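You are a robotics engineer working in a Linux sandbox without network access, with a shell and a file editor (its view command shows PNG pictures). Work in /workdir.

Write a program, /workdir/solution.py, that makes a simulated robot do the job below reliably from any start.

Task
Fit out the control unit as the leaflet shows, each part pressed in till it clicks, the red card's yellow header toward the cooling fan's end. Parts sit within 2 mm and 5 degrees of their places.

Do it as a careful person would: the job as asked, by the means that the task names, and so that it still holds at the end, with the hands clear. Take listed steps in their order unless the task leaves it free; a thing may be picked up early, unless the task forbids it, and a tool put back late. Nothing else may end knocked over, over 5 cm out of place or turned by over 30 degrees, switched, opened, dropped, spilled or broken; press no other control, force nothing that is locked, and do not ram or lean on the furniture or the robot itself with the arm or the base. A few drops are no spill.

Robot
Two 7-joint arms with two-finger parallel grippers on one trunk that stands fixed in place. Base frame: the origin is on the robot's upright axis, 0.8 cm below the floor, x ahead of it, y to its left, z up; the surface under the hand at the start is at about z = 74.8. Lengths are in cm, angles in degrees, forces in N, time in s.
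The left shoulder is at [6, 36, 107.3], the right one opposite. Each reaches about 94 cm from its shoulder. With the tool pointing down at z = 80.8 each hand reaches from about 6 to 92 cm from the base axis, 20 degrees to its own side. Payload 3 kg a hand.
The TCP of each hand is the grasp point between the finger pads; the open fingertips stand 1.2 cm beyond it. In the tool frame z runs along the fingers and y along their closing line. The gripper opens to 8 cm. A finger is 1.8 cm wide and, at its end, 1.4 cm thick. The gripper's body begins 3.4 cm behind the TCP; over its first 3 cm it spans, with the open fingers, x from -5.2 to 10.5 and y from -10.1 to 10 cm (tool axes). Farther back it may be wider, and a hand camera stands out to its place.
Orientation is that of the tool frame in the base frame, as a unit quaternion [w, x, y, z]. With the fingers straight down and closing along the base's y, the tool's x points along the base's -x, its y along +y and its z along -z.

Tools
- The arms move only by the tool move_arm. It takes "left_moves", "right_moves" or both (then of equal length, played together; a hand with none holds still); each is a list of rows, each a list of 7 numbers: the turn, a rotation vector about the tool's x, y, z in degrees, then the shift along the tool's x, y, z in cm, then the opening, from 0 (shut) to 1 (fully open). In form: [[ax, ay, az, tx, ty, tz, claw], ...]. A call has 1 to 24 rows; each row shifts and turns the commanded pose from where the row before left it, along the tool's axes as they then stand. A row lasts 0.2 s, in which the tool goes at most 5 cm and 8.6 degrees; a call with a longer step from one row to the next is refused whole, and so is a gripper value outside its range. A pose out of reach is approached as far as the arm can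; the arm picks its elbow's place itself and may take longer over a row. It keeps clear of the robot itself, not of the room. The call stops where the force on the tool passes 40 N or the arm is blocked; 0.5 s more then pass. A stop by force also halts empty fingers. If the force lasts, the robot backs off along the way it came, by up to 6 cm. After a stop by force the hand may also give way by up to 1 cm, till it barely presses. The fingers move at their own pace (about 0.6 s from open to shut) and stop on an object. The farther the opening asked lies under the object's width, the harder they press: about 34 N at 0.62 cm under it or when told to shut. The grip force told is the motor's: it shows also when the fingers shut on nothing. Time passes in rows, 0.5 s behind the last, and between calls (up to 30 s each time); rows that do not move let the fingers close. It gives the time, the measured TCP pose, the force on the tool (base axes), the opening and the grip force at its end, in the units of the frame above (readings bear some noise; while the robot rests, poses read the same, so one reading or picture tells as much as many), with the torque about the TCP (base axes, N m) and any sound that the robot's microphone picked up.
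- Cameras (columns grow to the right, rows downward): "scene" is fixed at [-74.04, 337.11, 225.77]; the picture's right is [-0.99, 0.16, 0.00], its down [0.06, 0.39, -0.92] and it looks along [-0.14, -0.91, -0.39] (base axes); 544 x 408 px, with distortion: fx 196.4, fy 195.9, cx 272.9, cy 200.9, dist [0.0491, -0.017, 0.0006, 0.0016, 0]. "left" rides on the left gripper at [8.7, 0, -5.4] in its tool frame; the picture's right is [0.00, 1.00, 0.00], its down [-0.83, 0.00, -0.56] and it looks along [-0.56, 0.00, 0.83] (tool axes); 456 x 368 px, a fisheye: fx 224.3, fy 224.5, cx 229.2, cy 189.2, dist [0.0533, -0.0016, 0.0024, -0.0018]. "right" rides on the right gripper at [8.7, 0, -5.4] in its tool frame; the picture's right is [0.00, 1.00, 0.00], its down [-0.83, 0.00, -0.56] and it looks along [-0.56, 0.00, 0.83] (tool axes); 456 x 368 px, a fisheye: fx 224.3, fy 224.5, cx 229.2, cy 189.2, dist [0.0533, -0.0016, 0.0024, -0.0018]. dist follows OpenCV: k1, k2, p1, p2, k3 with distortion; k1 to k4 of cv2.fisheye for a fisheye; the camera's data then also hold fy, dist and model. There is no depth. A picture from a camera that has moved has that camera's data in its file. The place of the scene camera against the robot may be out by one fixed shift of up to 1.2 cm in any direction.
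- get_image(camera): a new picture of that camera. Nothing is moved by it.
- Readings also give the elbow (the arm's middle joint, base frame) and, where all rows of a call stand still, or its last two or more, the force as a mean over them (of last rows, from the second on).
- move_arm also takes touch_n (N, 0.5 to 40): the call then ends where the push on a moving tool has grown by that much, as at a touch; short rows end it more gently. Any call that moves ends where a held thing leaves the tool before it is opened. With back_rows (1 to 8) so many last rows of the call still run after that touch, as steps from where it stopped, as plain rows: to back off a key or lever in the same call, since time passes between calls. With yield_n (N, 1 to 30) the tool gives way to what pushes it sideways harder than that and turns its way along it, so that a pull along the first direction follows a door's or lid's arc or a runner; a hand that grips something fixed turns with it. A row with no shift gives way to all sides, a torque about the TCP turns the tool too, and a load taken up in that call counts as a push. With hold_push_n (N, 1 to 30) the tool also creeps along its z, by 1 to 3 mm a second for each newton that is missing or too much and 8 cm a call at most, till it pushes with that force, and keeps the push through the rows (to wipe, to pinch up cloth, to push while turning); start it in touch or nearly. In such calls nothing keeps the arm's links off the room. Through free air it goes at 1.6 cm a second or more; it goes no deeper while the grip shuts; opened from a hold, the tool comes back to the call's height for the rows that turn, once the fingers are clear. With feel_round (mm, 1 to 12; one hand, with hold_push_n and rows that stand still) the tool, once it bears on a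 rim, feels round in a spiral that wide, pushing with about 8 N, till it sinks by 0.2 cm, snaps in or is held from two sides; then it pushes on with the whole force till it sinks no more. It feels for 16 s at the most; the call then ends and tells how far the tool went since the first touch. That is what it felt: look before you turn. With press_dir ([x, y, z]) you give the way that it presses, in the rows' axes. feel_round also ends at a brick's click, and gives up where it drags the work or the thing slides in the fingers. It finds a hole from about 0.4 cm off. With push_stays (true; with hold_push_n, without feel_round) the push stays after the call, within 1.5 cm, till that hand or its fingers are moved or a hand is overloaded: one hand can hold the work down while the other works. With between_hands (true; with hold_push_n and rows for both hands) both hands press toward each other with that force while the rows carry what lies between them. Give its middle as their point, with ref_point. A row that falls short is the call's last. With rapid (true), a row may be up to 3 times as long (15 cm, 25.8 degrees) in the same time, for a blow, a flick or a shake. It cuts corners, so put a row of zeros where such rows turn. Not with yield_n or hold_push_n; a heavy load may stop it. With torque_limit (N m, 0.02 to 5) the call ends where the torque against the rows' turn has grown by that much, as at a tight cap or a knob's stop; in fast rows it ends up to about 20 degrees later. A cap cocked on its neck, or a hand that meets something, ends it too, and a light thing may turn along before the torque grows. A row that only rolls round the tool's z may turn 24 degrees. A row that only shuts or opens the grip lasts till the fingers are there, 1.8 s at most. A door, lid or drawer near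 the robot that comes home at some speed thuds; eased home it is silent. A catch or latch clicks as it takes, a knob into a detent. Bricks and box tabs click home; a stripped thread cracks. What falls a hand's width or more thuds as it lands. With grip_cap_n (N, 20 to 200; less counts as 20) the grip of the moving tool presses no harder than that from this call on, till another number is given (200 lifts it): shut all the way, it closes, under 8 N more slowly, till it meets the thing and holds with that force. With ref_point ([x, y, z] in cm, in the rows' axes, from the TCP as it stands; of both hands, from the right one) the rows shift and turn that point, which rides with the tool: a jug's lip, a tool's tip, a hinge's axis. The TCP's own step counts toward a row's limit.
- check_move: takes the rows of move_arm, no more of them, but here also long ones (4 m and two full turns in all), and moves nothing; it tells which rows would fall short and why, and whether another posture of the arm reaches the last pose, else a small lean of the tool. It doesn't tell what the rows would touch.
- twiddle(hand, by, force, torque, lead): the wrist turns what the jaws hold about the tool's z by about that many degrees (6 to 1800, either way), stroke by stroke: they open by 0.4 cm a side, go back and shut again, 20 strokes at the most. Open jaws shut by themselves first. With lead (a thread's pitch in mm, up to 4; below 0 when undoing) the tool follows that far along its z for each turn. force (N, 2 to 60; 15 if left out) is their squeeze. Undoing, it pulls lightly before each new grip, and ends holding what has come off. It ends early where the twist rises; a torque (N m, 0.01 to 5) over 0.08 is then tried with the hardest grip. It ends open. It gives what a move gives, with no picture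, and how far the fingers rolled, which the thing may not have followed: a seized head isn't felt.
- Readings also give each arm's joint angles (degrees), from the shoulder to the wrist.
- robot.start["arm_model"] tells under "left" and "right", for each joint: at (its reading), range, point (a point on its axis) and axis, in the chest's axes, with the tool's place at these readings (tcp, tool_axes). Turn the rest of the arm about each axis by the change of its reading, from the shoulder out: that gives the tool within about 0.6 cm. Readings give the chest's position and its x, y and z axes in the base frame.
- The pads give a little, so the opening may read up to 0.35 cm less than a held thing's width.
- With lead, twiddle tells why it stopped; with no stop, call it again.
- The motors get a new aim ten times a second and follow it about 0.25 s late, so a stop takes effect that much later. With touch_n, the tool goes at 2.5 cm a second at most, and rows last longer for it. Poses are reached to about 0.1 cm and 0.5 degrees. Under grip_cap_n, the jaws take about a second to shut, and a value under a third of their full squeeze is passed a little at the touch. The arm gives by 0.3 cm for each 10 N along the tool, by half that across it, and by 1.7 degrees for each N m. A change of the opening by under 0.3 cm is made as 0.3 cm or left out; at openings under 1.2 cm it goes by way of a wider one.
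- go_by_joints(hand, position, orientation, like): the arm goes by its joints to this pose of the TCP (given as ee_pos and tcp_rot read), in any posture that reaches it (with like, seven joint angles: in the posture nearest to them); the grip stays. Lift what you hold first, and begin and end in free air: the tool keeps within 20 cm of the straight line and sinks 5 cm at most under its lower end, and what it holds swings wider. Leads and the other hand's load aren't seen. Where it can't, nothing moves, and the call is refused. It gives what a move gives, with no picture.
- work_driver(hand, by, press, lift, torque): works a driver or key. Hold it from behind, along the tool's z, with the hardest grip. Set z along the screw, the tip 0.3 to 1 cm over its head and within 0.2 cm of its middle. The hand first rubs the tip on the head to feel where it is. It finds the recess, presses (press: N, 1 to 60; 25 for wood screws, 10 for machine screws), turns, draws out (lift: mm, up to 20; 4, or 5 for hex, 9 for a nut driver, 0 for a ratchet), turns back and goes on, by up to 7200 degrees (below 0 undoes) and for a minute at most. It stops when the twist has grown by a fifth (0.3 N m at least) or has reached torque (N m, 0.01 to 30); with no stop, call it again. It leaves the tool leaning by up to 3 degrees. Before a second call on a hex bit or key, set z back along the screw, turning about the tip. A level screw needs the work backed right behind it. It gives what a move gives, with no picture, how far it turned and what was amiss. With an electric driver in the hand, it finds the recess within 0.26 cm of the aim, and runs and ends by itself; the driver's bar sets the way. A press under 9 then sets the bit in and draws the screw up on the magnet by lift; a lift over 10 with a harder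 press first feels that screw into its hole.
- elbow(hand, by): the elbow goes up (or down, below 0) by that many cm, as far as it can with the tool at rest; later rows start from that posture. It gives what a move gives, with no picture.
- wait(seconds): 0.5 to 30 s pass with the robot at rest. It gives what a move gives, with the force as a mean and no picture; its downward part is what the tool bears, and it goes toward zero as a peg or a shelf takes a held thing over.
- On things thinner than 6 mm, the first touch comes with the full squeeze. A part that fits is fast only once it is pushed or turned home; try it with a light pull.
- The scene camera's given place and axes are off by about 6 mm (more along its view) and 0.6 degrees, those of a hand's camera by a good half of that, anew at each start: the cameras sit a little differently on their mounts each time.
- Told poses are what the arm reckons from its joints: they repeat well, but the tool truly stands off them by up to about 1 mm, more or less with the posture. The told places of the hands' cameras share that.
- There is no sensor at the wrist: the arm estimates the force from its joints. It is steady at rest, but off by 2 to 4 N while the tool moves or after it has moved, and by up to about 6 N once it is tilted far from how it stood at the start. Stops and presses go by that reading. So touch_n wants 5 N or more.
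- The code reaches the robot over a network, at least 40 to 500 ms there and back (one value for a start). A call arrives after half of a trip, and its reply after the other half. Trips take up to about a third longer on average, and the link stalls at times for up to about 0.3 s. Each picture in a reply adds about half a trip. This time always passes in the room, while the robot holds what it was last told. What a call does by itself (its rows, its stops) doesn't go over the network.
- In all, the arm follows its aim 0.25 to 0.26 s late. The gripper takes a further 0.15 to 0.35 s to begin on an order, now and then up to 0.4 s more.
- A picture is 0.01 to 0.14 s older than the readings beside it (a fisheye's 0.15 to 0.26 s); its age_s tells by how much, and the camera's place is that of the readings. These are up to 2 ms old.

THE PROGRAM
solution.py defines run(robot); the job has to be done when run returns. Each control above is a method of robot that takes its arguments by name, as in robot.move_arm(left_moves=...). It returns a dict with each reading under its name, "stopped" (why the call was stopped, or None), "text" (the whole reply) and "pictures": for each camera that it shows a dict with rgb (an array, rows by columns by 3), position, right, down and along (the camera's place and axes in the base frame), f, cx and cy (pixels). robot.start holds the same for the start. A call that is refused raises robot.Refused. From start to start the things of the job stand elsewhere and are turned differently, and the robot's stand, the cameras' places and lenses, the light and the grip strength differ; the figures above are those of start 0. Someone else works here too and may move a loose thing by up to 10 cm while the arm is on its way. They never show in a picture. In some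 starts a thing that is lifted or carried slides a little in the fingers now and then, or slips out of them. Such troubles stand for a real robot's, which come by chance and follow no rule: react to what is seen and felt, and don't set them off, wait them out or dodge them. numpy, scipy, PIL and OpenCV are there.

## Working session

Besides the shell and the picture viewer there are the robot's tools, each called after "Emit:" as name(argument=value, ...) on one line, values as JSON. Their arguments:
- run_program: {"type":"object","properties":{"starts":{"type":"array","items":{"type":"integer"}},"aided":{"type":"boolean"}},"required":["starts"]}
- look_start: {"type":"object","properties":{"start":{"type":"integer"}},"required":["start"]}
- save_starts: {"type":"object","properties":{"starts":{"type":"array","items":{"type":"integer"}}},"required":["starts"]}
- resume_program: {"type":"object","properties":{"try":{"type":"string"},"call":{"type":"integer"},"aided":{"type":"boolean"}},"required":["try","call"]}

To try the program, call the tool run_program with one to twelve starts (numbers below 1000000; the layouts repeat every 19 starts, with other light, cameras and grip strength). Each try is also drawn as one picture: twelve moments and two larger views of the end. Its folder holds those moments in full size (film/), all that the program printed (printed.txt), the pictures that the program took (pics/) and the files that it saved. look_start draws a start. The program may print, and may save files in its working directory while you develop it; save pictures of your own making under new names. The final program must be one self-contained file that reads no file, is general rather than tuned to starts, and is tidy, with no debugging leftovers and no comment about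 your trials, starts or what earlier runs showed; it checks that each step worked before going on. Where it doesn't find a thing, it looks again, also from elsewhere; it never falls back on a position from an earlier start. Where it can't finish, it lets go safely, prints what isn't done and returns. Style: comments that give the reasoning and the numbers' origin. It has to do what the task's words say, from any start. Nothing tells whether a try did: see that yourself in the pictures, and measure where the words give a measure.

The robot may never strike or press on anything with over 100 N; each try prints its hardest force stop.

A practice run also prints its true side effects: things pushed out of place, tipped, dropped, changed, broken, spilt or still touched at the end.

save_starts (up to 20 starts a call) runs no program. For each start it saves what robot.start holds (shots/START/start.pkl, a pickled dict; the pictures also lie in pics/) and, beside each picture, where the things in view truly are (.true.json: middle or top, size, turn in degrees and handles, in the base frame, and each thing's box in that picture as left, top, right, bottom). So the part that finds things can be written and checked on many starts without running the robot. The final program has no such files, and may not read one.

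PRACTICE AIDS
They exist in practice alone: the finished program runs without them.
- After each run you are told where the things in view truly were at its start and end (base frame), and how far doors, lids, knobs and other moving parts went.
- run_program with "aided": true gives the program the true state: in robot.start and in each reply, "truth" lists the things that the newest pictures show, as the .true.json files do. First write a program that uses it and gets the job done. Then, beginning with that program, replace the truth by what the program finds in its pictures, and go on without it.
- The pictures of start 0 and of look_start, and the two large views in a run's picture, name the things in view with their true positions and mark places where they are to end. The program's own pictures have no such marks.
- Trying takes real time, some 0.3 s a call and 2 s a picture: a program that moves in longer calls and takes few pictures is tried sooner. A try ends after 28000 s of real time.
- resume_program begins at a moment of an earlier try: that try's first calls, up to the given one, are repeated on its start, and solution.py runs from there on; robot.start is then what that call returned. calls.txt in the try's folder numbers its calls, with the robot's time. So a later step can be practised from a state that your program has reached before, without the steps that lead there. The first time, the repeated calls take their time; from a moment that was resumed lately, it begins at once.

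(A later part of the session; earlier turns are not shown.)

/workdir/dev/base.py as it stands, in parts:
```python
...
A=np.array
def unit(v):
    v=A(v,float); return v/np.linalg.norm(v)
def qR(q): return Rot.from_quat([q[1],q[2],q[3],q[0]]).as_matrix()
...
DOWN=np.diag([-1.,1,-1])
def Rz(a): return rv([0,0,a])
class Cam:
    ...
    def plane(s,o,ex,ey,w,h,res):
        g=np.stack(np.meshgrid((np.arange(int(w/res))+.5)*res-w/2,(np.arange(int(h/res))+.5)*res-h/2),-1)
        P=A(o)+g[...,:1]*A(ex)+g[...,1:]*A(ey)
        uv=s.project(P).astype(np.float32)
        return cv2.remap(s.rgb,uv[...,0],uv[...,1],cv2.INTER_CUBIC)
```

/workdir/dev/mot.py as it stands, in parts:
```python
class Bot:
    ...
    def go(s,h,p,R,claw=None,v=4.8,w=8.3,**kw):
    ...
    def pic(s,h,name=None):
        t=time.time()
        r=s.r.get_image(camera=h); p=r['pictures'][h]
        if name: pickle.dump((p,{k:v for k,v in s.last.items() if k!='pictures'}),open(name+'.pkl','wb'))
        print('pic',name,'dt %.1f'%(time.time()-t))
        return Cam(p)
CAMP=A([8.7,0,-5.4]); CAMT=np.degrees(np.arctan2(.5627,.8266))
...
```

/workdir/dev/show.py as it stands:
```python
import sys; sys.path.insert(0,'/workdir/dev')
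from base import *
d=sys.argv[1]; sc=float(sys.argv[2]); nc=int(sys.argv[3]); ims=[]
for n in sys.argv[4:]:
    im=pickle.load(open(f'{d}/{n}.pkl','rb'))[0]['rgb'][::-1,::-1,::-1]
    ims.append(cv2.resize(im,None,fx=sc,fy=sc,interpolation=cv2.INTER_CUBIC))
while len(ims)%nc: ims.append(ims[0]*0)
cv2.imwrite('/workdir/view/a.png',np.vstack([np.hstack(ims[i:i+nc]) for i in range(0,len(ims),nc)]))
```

View /workdir/view/a.png

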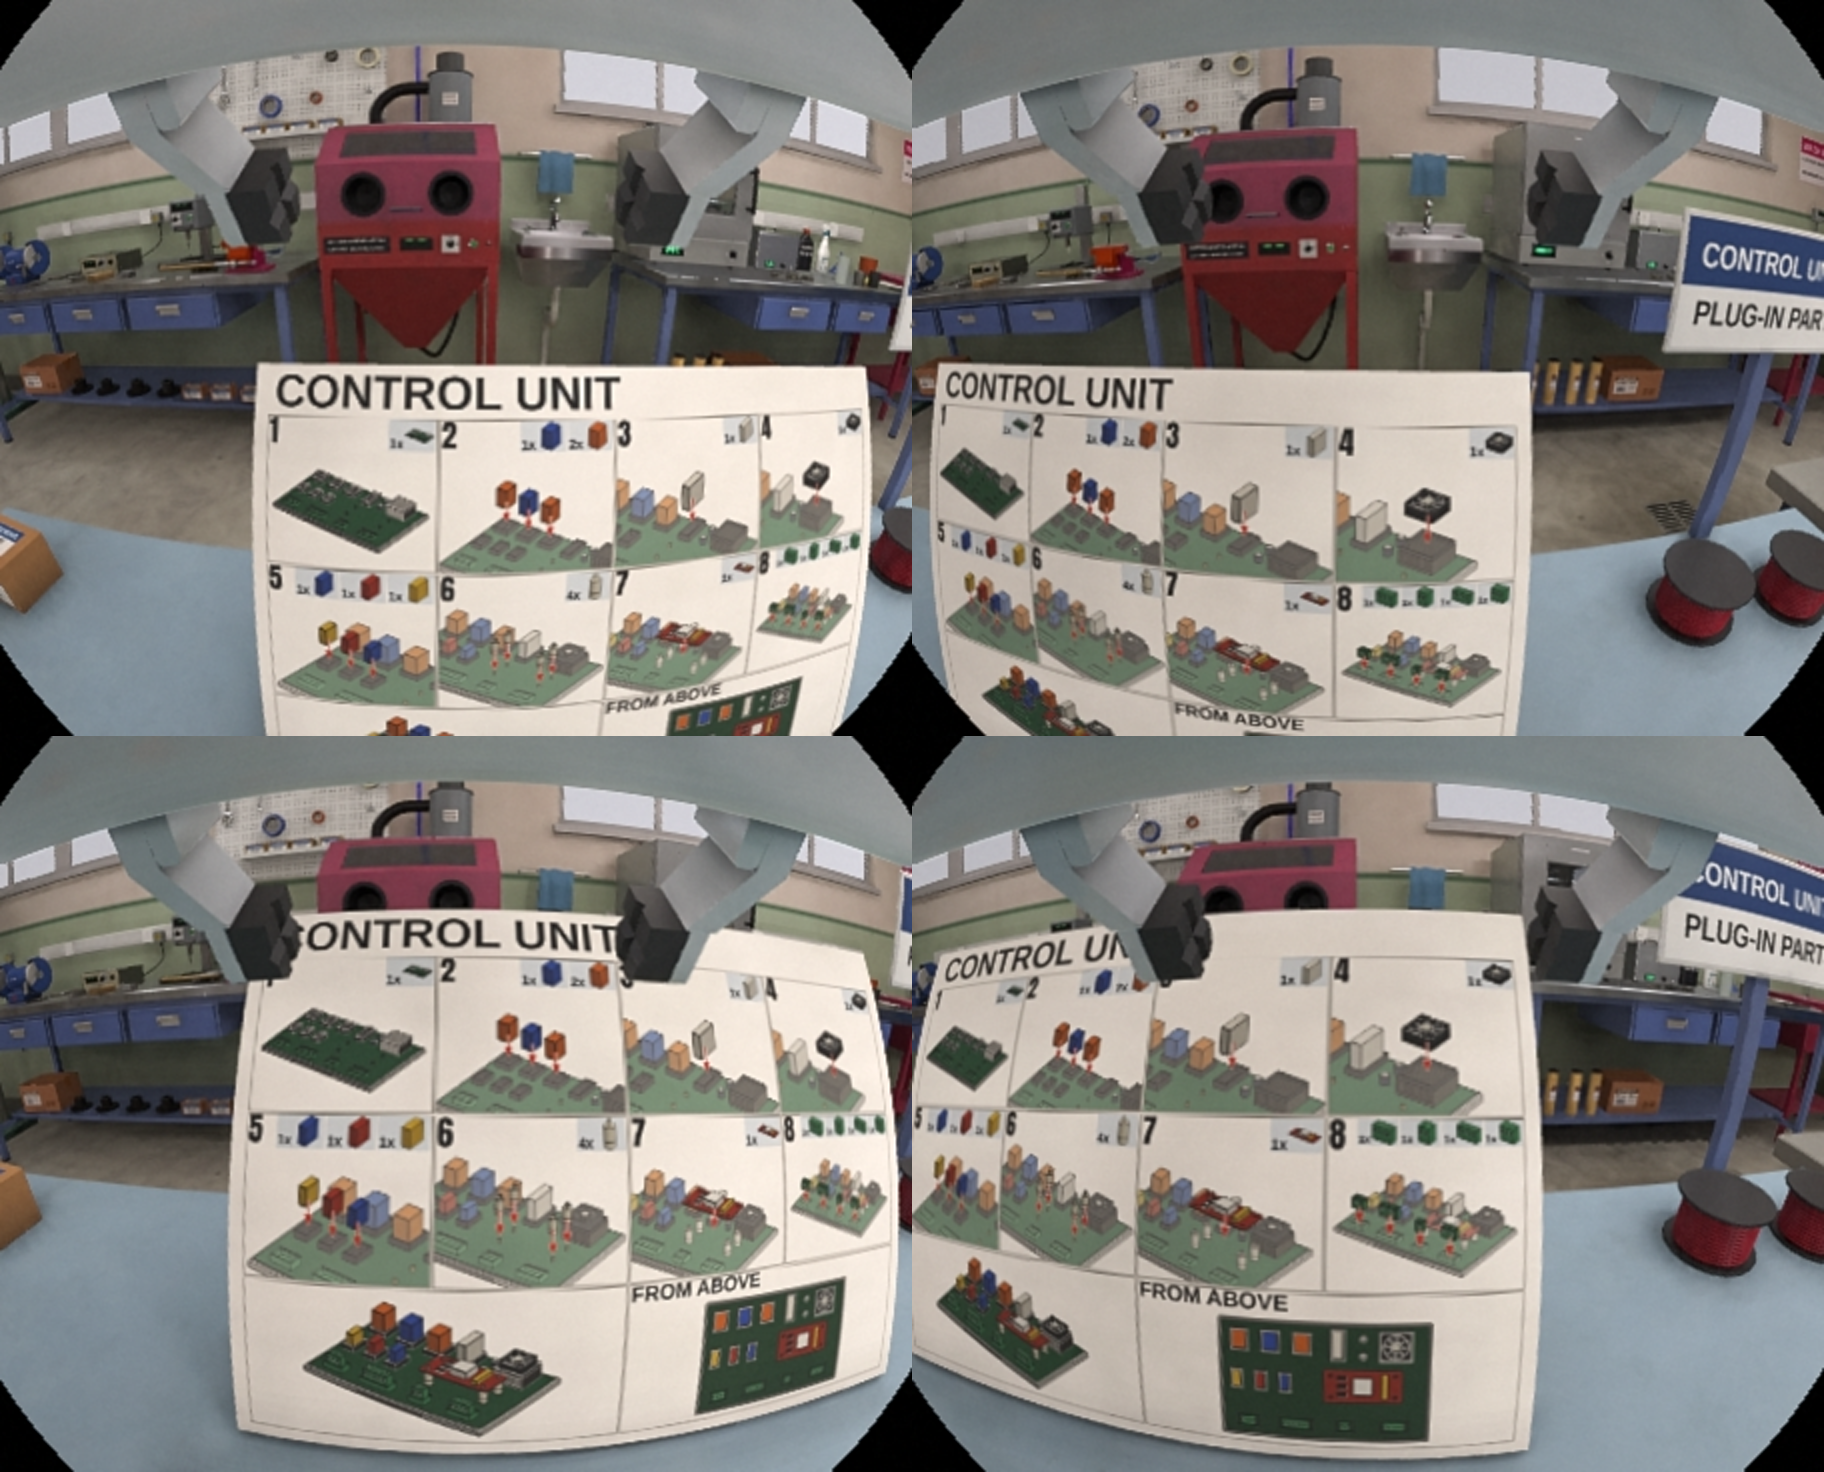

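```bash
cd /workdir; python3 dev/show.py runs/003_start0 2 2 b1 b2 b4 b3; cp view/a.png view/b.png;  python3 dev/show.py runs/003_start0 2 2 p1 p2 p3 p4; cp view/a.png view/c.png; python3 dev/show.py runs/003_start0 2 2 q1 q2 q3 q4; cp view/a.png view/d.png
```

```text
(no output)
```

View /workdir/view/b.png

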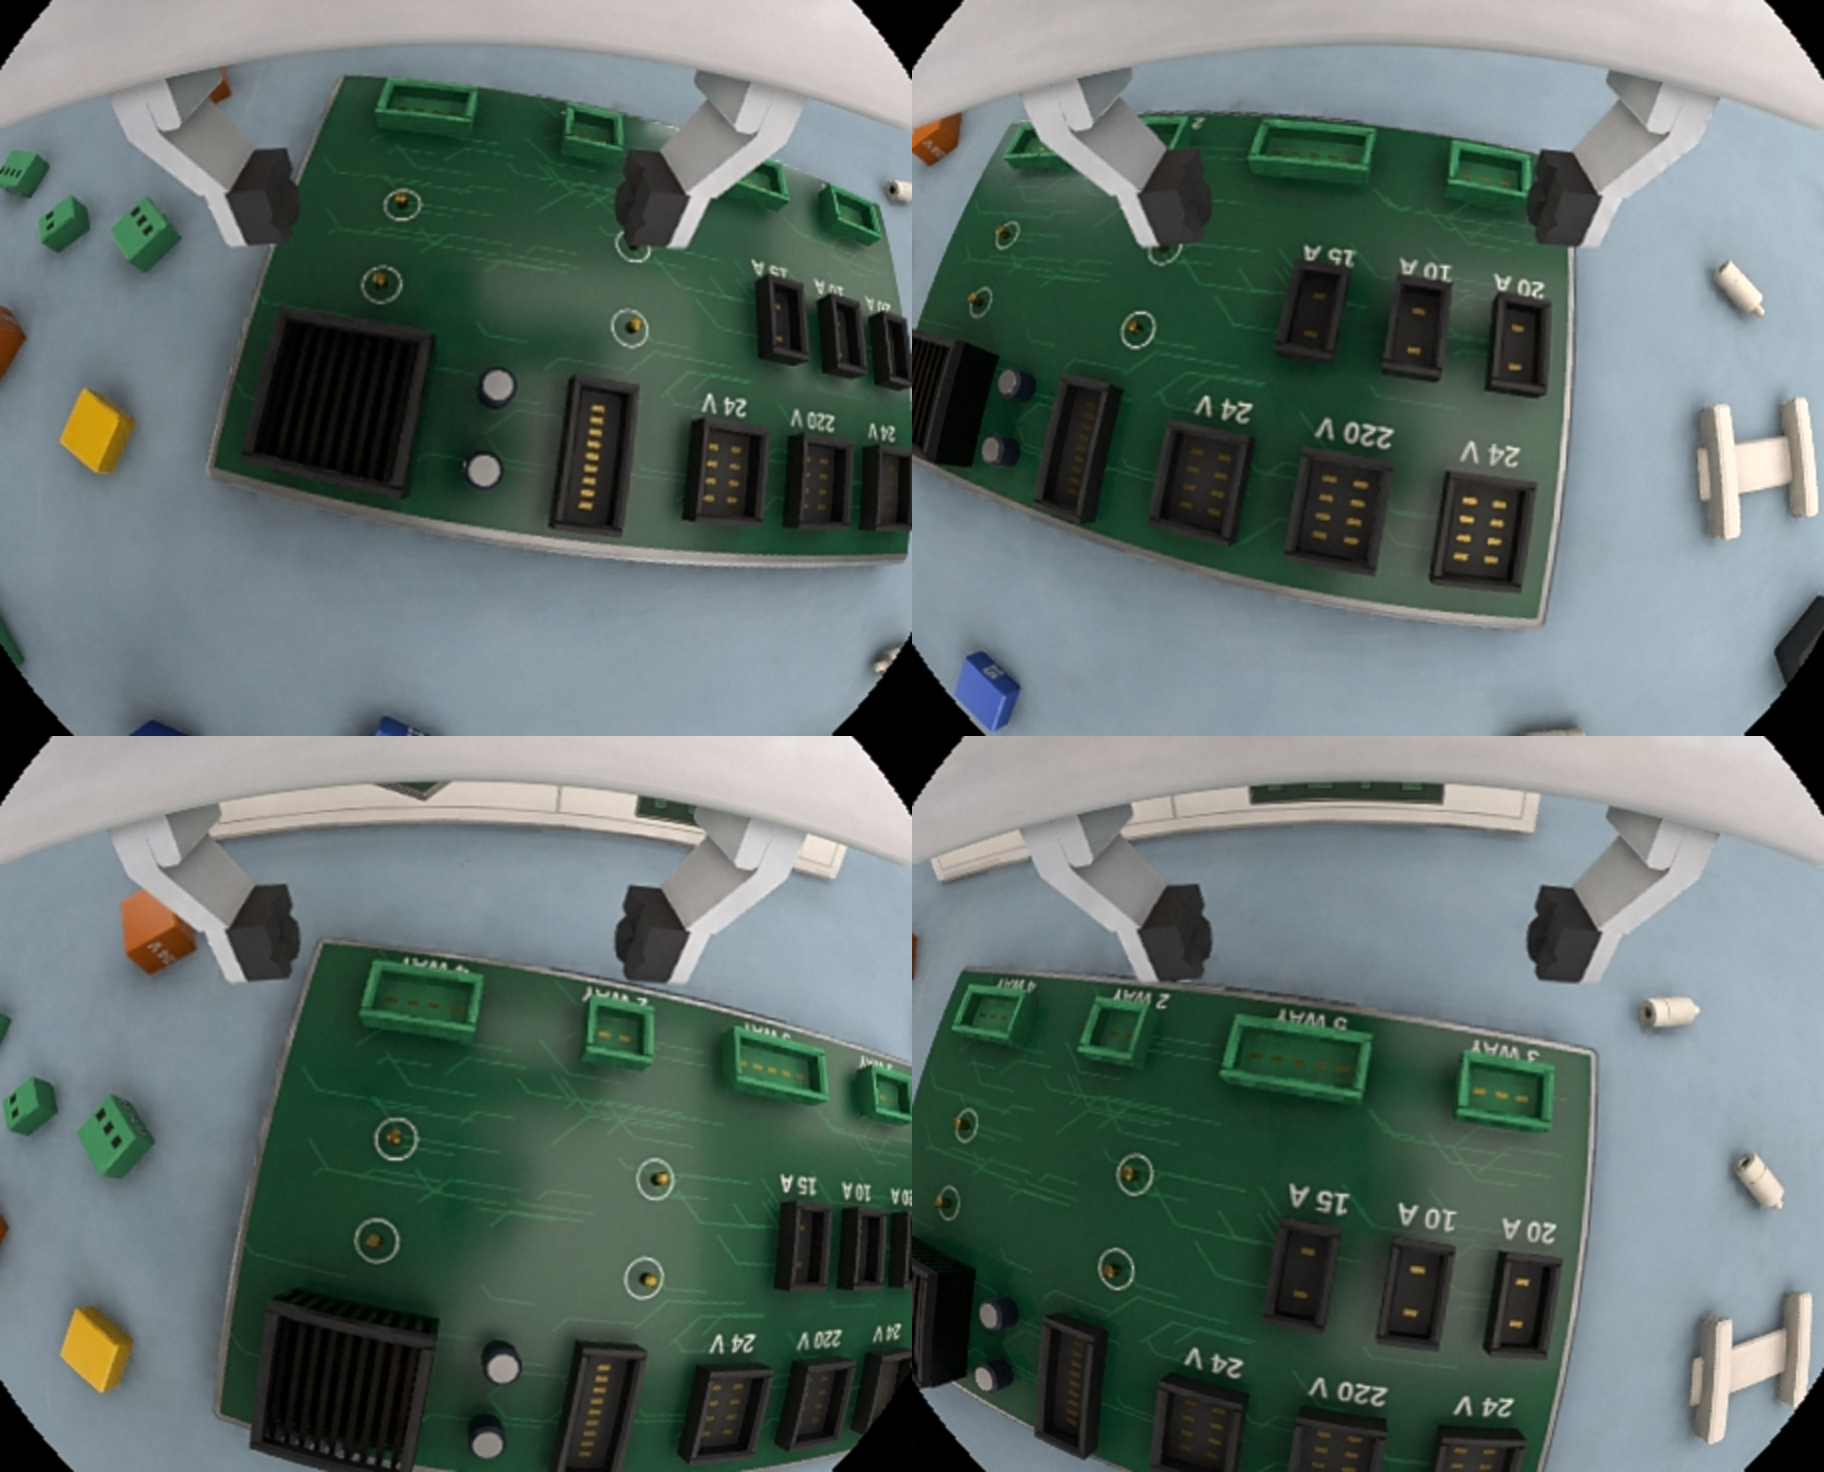

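View /workdir/view/c.png

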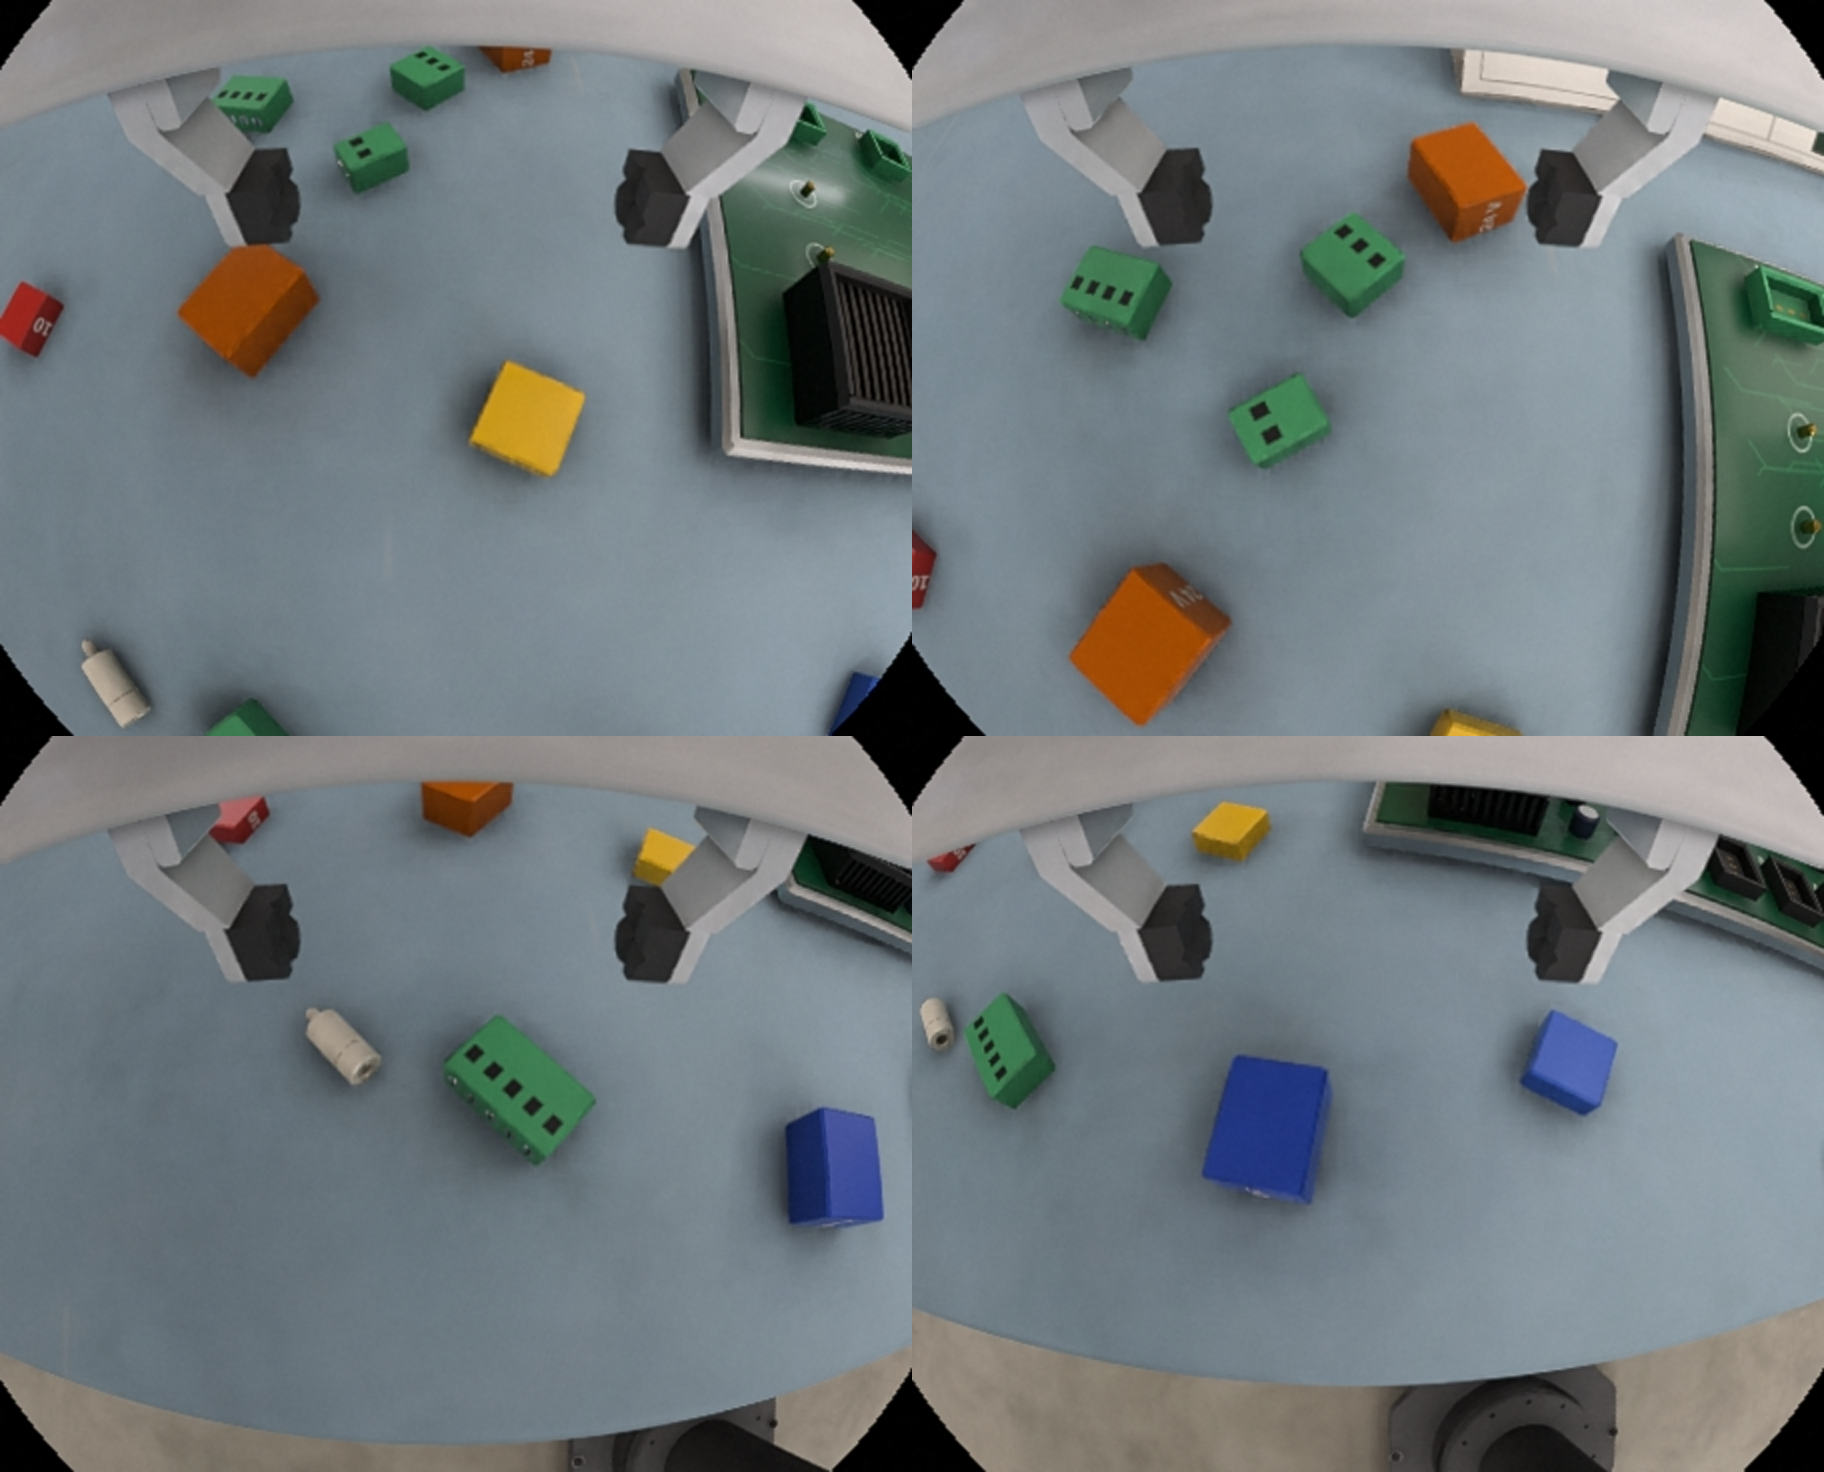

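View /workdir/view/d.png

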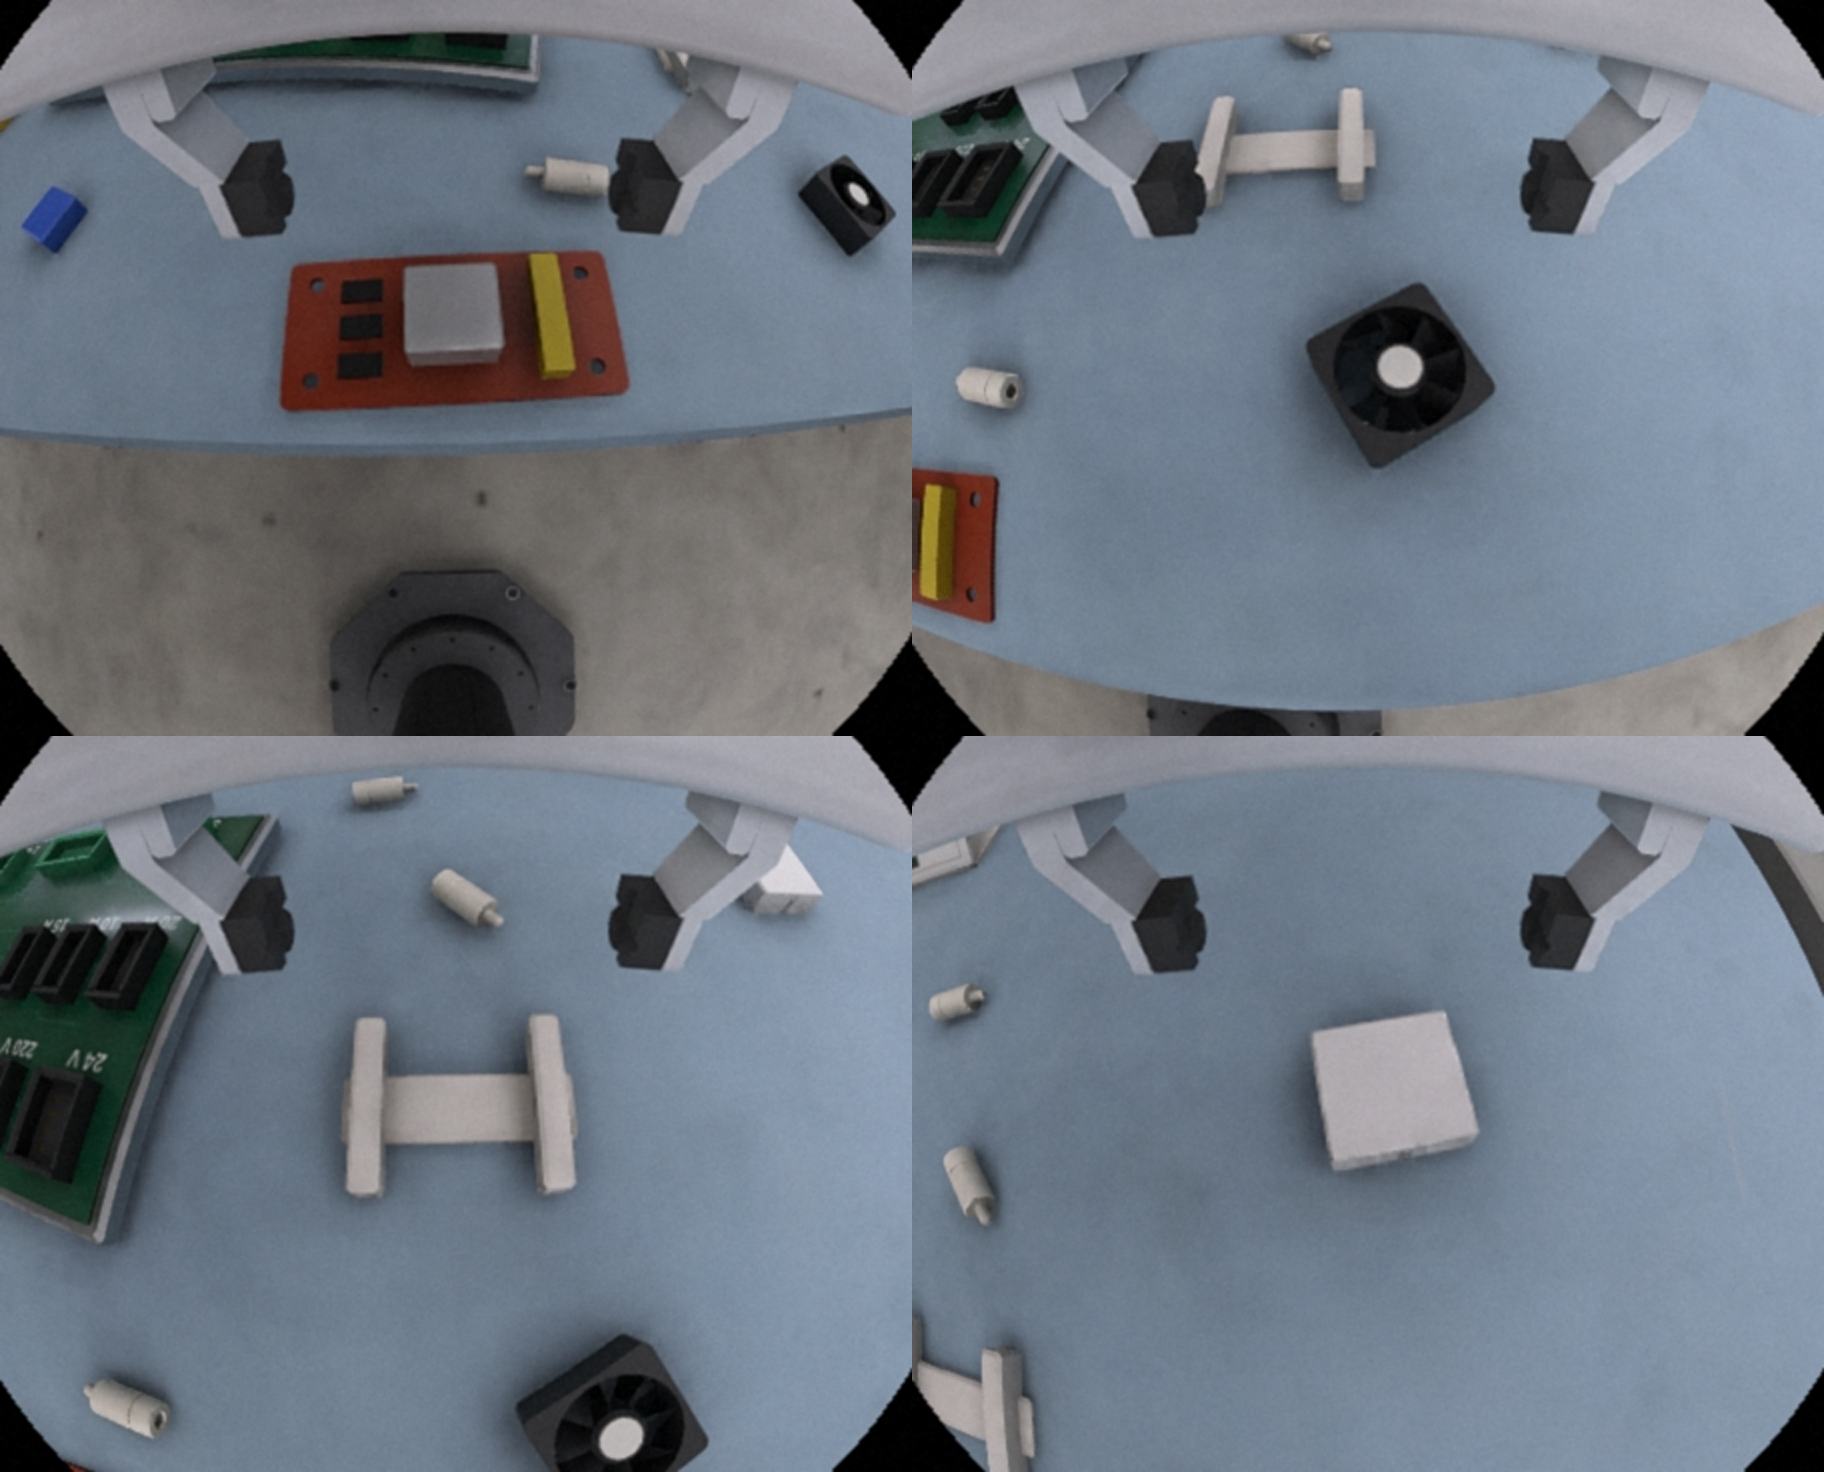

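```bash
cd /workdir
cat > dev/e1.py <<'E'
def run(robot):
    b=Bot(robot)
    b.go('right',[55,-8,105],DOWN)
    def lookat(eye,tgt,up=(0,0,1)):
        al=unit(A(tgt,float)-A(eye,float)); dn=unit(A(up)-al*(al@A(up))); rt=np.cross(dn,al)
        C=A([rt,dn,al]).T; Ct=A([[0,1,0],[-.8266,0,-.5627],[-.5627,0,.8266]]).T
        R=C@Ct.T; u,_,vt=np.linalg.svd(R); R=u@vt
        return A(eye)-R@CAMP,R
    b.go('left',*lookat([53,22,108],[53,-8,110])); b.pic('left','g0')
    b.go('right',[55,-8,105],DOWN,claw=0.16); b.pic('left','g1')
    b.go('left',*lookat([55,12,104],[55,-8,106])); b.pic('left','g2')
    b.go('right',[55,-8,105],Rz(-90)@DOWN,claw=0.16); b.pic('left','g3')
    b.go('right',[55,-8,105],Rz(-90)@DOWN,claw=1); b.pic('left','g4')
    b.go('right',[55,-8,105],Rz(-90)@DOWN,claw=0.4); b.pic('left','g5')
    print(b.last['text'])
    print(robot.check_move(right_moves=[[0,0,0,0,0,-80,1]]))
E
cat dev/base.py dev/mot.py dev/e1.py > solution.py
```

```text
(no output)
```

Emit:
run_program(starts=[0])

```text
start 0: the program ran to its end; ended at 17 s after 14 calls; force stops 0; side effects: none; picture: runs/004_start0/film.png
truly, at the start (base frame, cm): control chassis middle [64.1, 9.9, 77.0], turned 80.0 degrees; plug-in relay middle [62.1, 43.4, 75.9], turned 145.0 degrees; plug-in relay middle [43.1, 30.1, 75.9], turned -9.0 degrees; plug-in relay middle [78.7, 33.2, 75.9], turned 25.0 degrees; cartridge fuse middle [58.2, 33.8, 75.4], turned -115.0 degrees; cartridge fuse middle [62.2, 56.1, 75.4], turned 70.0 degrees; cartridge fuse middle [45.7, 19.9, 75.4], turned 153.0 degrees; three-way terminal block middle [67.8, 33.1, 75.6], turned 45.0 degrees; five-way terminal block middle [46.3, 42.1, 75.6], turned -135.0 degrees; two-way terminal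 block middle [69.1, 39.6, 75.6], turned -149.0 degrees; four-way terminal block middle [73.9, 46.5, 75.6], turned -107.0 degrees; encoder module middle [69.0, -32.9, 75.6], turned 10.0 degrees; cooling fan middle [46.2, -20.8, 75.6], turned 120.0 degrees; board pillar middle [48.2, 48.2, 75.4], turned 45.0 degrees; board pillar middle [65.2, -16.9, 75.4], turned -136.0 degrees; board pillar middle [73.8, -12.8, 75.4], turned -83.0 degrees
truly, at the end (base frame, cm): control chassis middle [64.1, 9.9, 77.0], turned 80.0 degrees; cartridge fuse middle [45.7, 19.9, 75.4], turned 153.0 degrees; encoder module middle [69.0, -32.9, 75.6], turned 10.0 degrees; cooling fan middle [46.2, -20.8, 75.6], turned 120.0 degrees; board pillar middle [65.2, -16.9, 75.4], turned -136.0 degrees; board pillar middle [73.8, -12.8, 75.4], turned -83.0 degrees; board pillar middle [45.8, -4.8, 75.4], turned 84.0 degrees; logic card middle [39.4, -0.1, 75.6], turned -88.0 degrees; card rest middle [56.6, -16.3, 75.5], turned -89.0 degrees
right go [ 55  -8 105] err [-0.03  0.   -0.02] [0. 0. 0.] dt 0.9 []
left go [ 53.    12.94 112.77] err [ 0.05 -0.03  0.06] [ 0.08 -0.16  0.14] dt 2.0 []
pic g0 dt 2.2
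right go [ 55  -8 105] err [-0.01  0.01  0.07] [0. 0. 0.] dt 1.2 []
pic g1 dt 0.8
left go [ 55.     3.1  109.06] err [ 0.02  0.01 -0.  ] [0.19 0.18 0.17] dt 0.8 []
pic g2 dt 0.9
right go [ 55  -8 105] err [ 0.03 -0.03 -0.09] [ 0.   -0.16  0.  ] dt 1.7 []
pic g3 dt 1.1
right go [ 55  -8 105] err [-0.01  0.    0.01] [-0.08  0.24 -0.16] dt 0.7 []
pic g4 dt 0.9
right go [ 55  -8 105] err [-0.01  0.01  0.01] [ 0.   -0.32  0.16] dt 0.9 []
pic g5 dt 0.9
time: 16.1
left_ee_pos: [55.01, 3.12, 109.01]
left_tcp_rot: [0.361, 0.609, 0.608, -0.36]
left_ft_force: [-1.7, -1.1, -0.5]
left_torque: [0.06, -0.03, 0.17]
left_opening: 7.99
left_grasp_force: 0.1
left_joint angles: [29.3, 0.8, -7.3, 125.9, 77.0, 56.6, -117.2]
left_elbow: [13.99, 32.69, 138.79]
right_ee_pos: [54.99, -7.99, 105.01]
right_tcp_rot: [0.002, 0.708, 0.706, -0.002]
right_ft_force: [1.1, -0.7, -1.5]
right_torque: [0.08, 0.12, 0.05]
right_opening: 3.17
right_grasp_force: 0.0
right_joint angles: [45.5, 4.2, -16.0, 116.7, 1.0, 59.5, 119.3]
right_elbow: [14.81, -30.29, 138.2]
right joints allow a turn about the tool's z of: [0.0, -320.0]
chest position: [-0.0, -0.02, 107.3]
chest axes: [[1.0, 0.0, 0.0], [0.0, 1.0, 0.0], [0.0, 0.0, 1.0]]
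{'stopped': None, 'text': 'right hand would fall short: row 1 (row 1: the arm is stretched; short by 44.8 cm and 0.0 degrees; no clear posture reaches the last pose from here)', 'right hand would fall short': 'row 1 (row 1: the arm is stretched; short by 44.8 cm and 0.0 degrees; no clear posture reaches the last pose from here)', 'pictures': {}}
```

```bash
cd /workdir; cat > dev/t.py <<'E'
import sys; sys.path.insert(0,'dev')
from base import *
ims=[]
for n,ax in [('g1',0),('g2',0),('g3',1),('g4',1),('g5',1),('g0',0)]:
    p,r=pickle.load(open(f'runs/004_start0/{n}.pkl','rb')); c=Cam(p)
    P=A(r['right_ee_pos']);R=qR(r['right_tcp_rot'])
    res=.04; W,H=24,24
    im=np.ascontiguousarray(c.plane(P-R[:,2]*9,R[:,ax],R[:,2],W,H,res)[...,::-1])
    im=np.clip(im*1.3,0,255).astype(np.uint8)
    for x in range(-12,13,2):
        for z in range(-20,4,2):
            cv2.circle(im,(int((x+12)/res),int((z+21)/res)),2,(0,0,255) if x==0 or z==0 else (0,255,255),-1)
    ims.append(im)
cv2.imwrite('view/a.png',np.vstack([np.hstack(ims[:3]),np.hstack(ims[3:])]))
E
python3 dev/t.py
```

```text
(no output)
```

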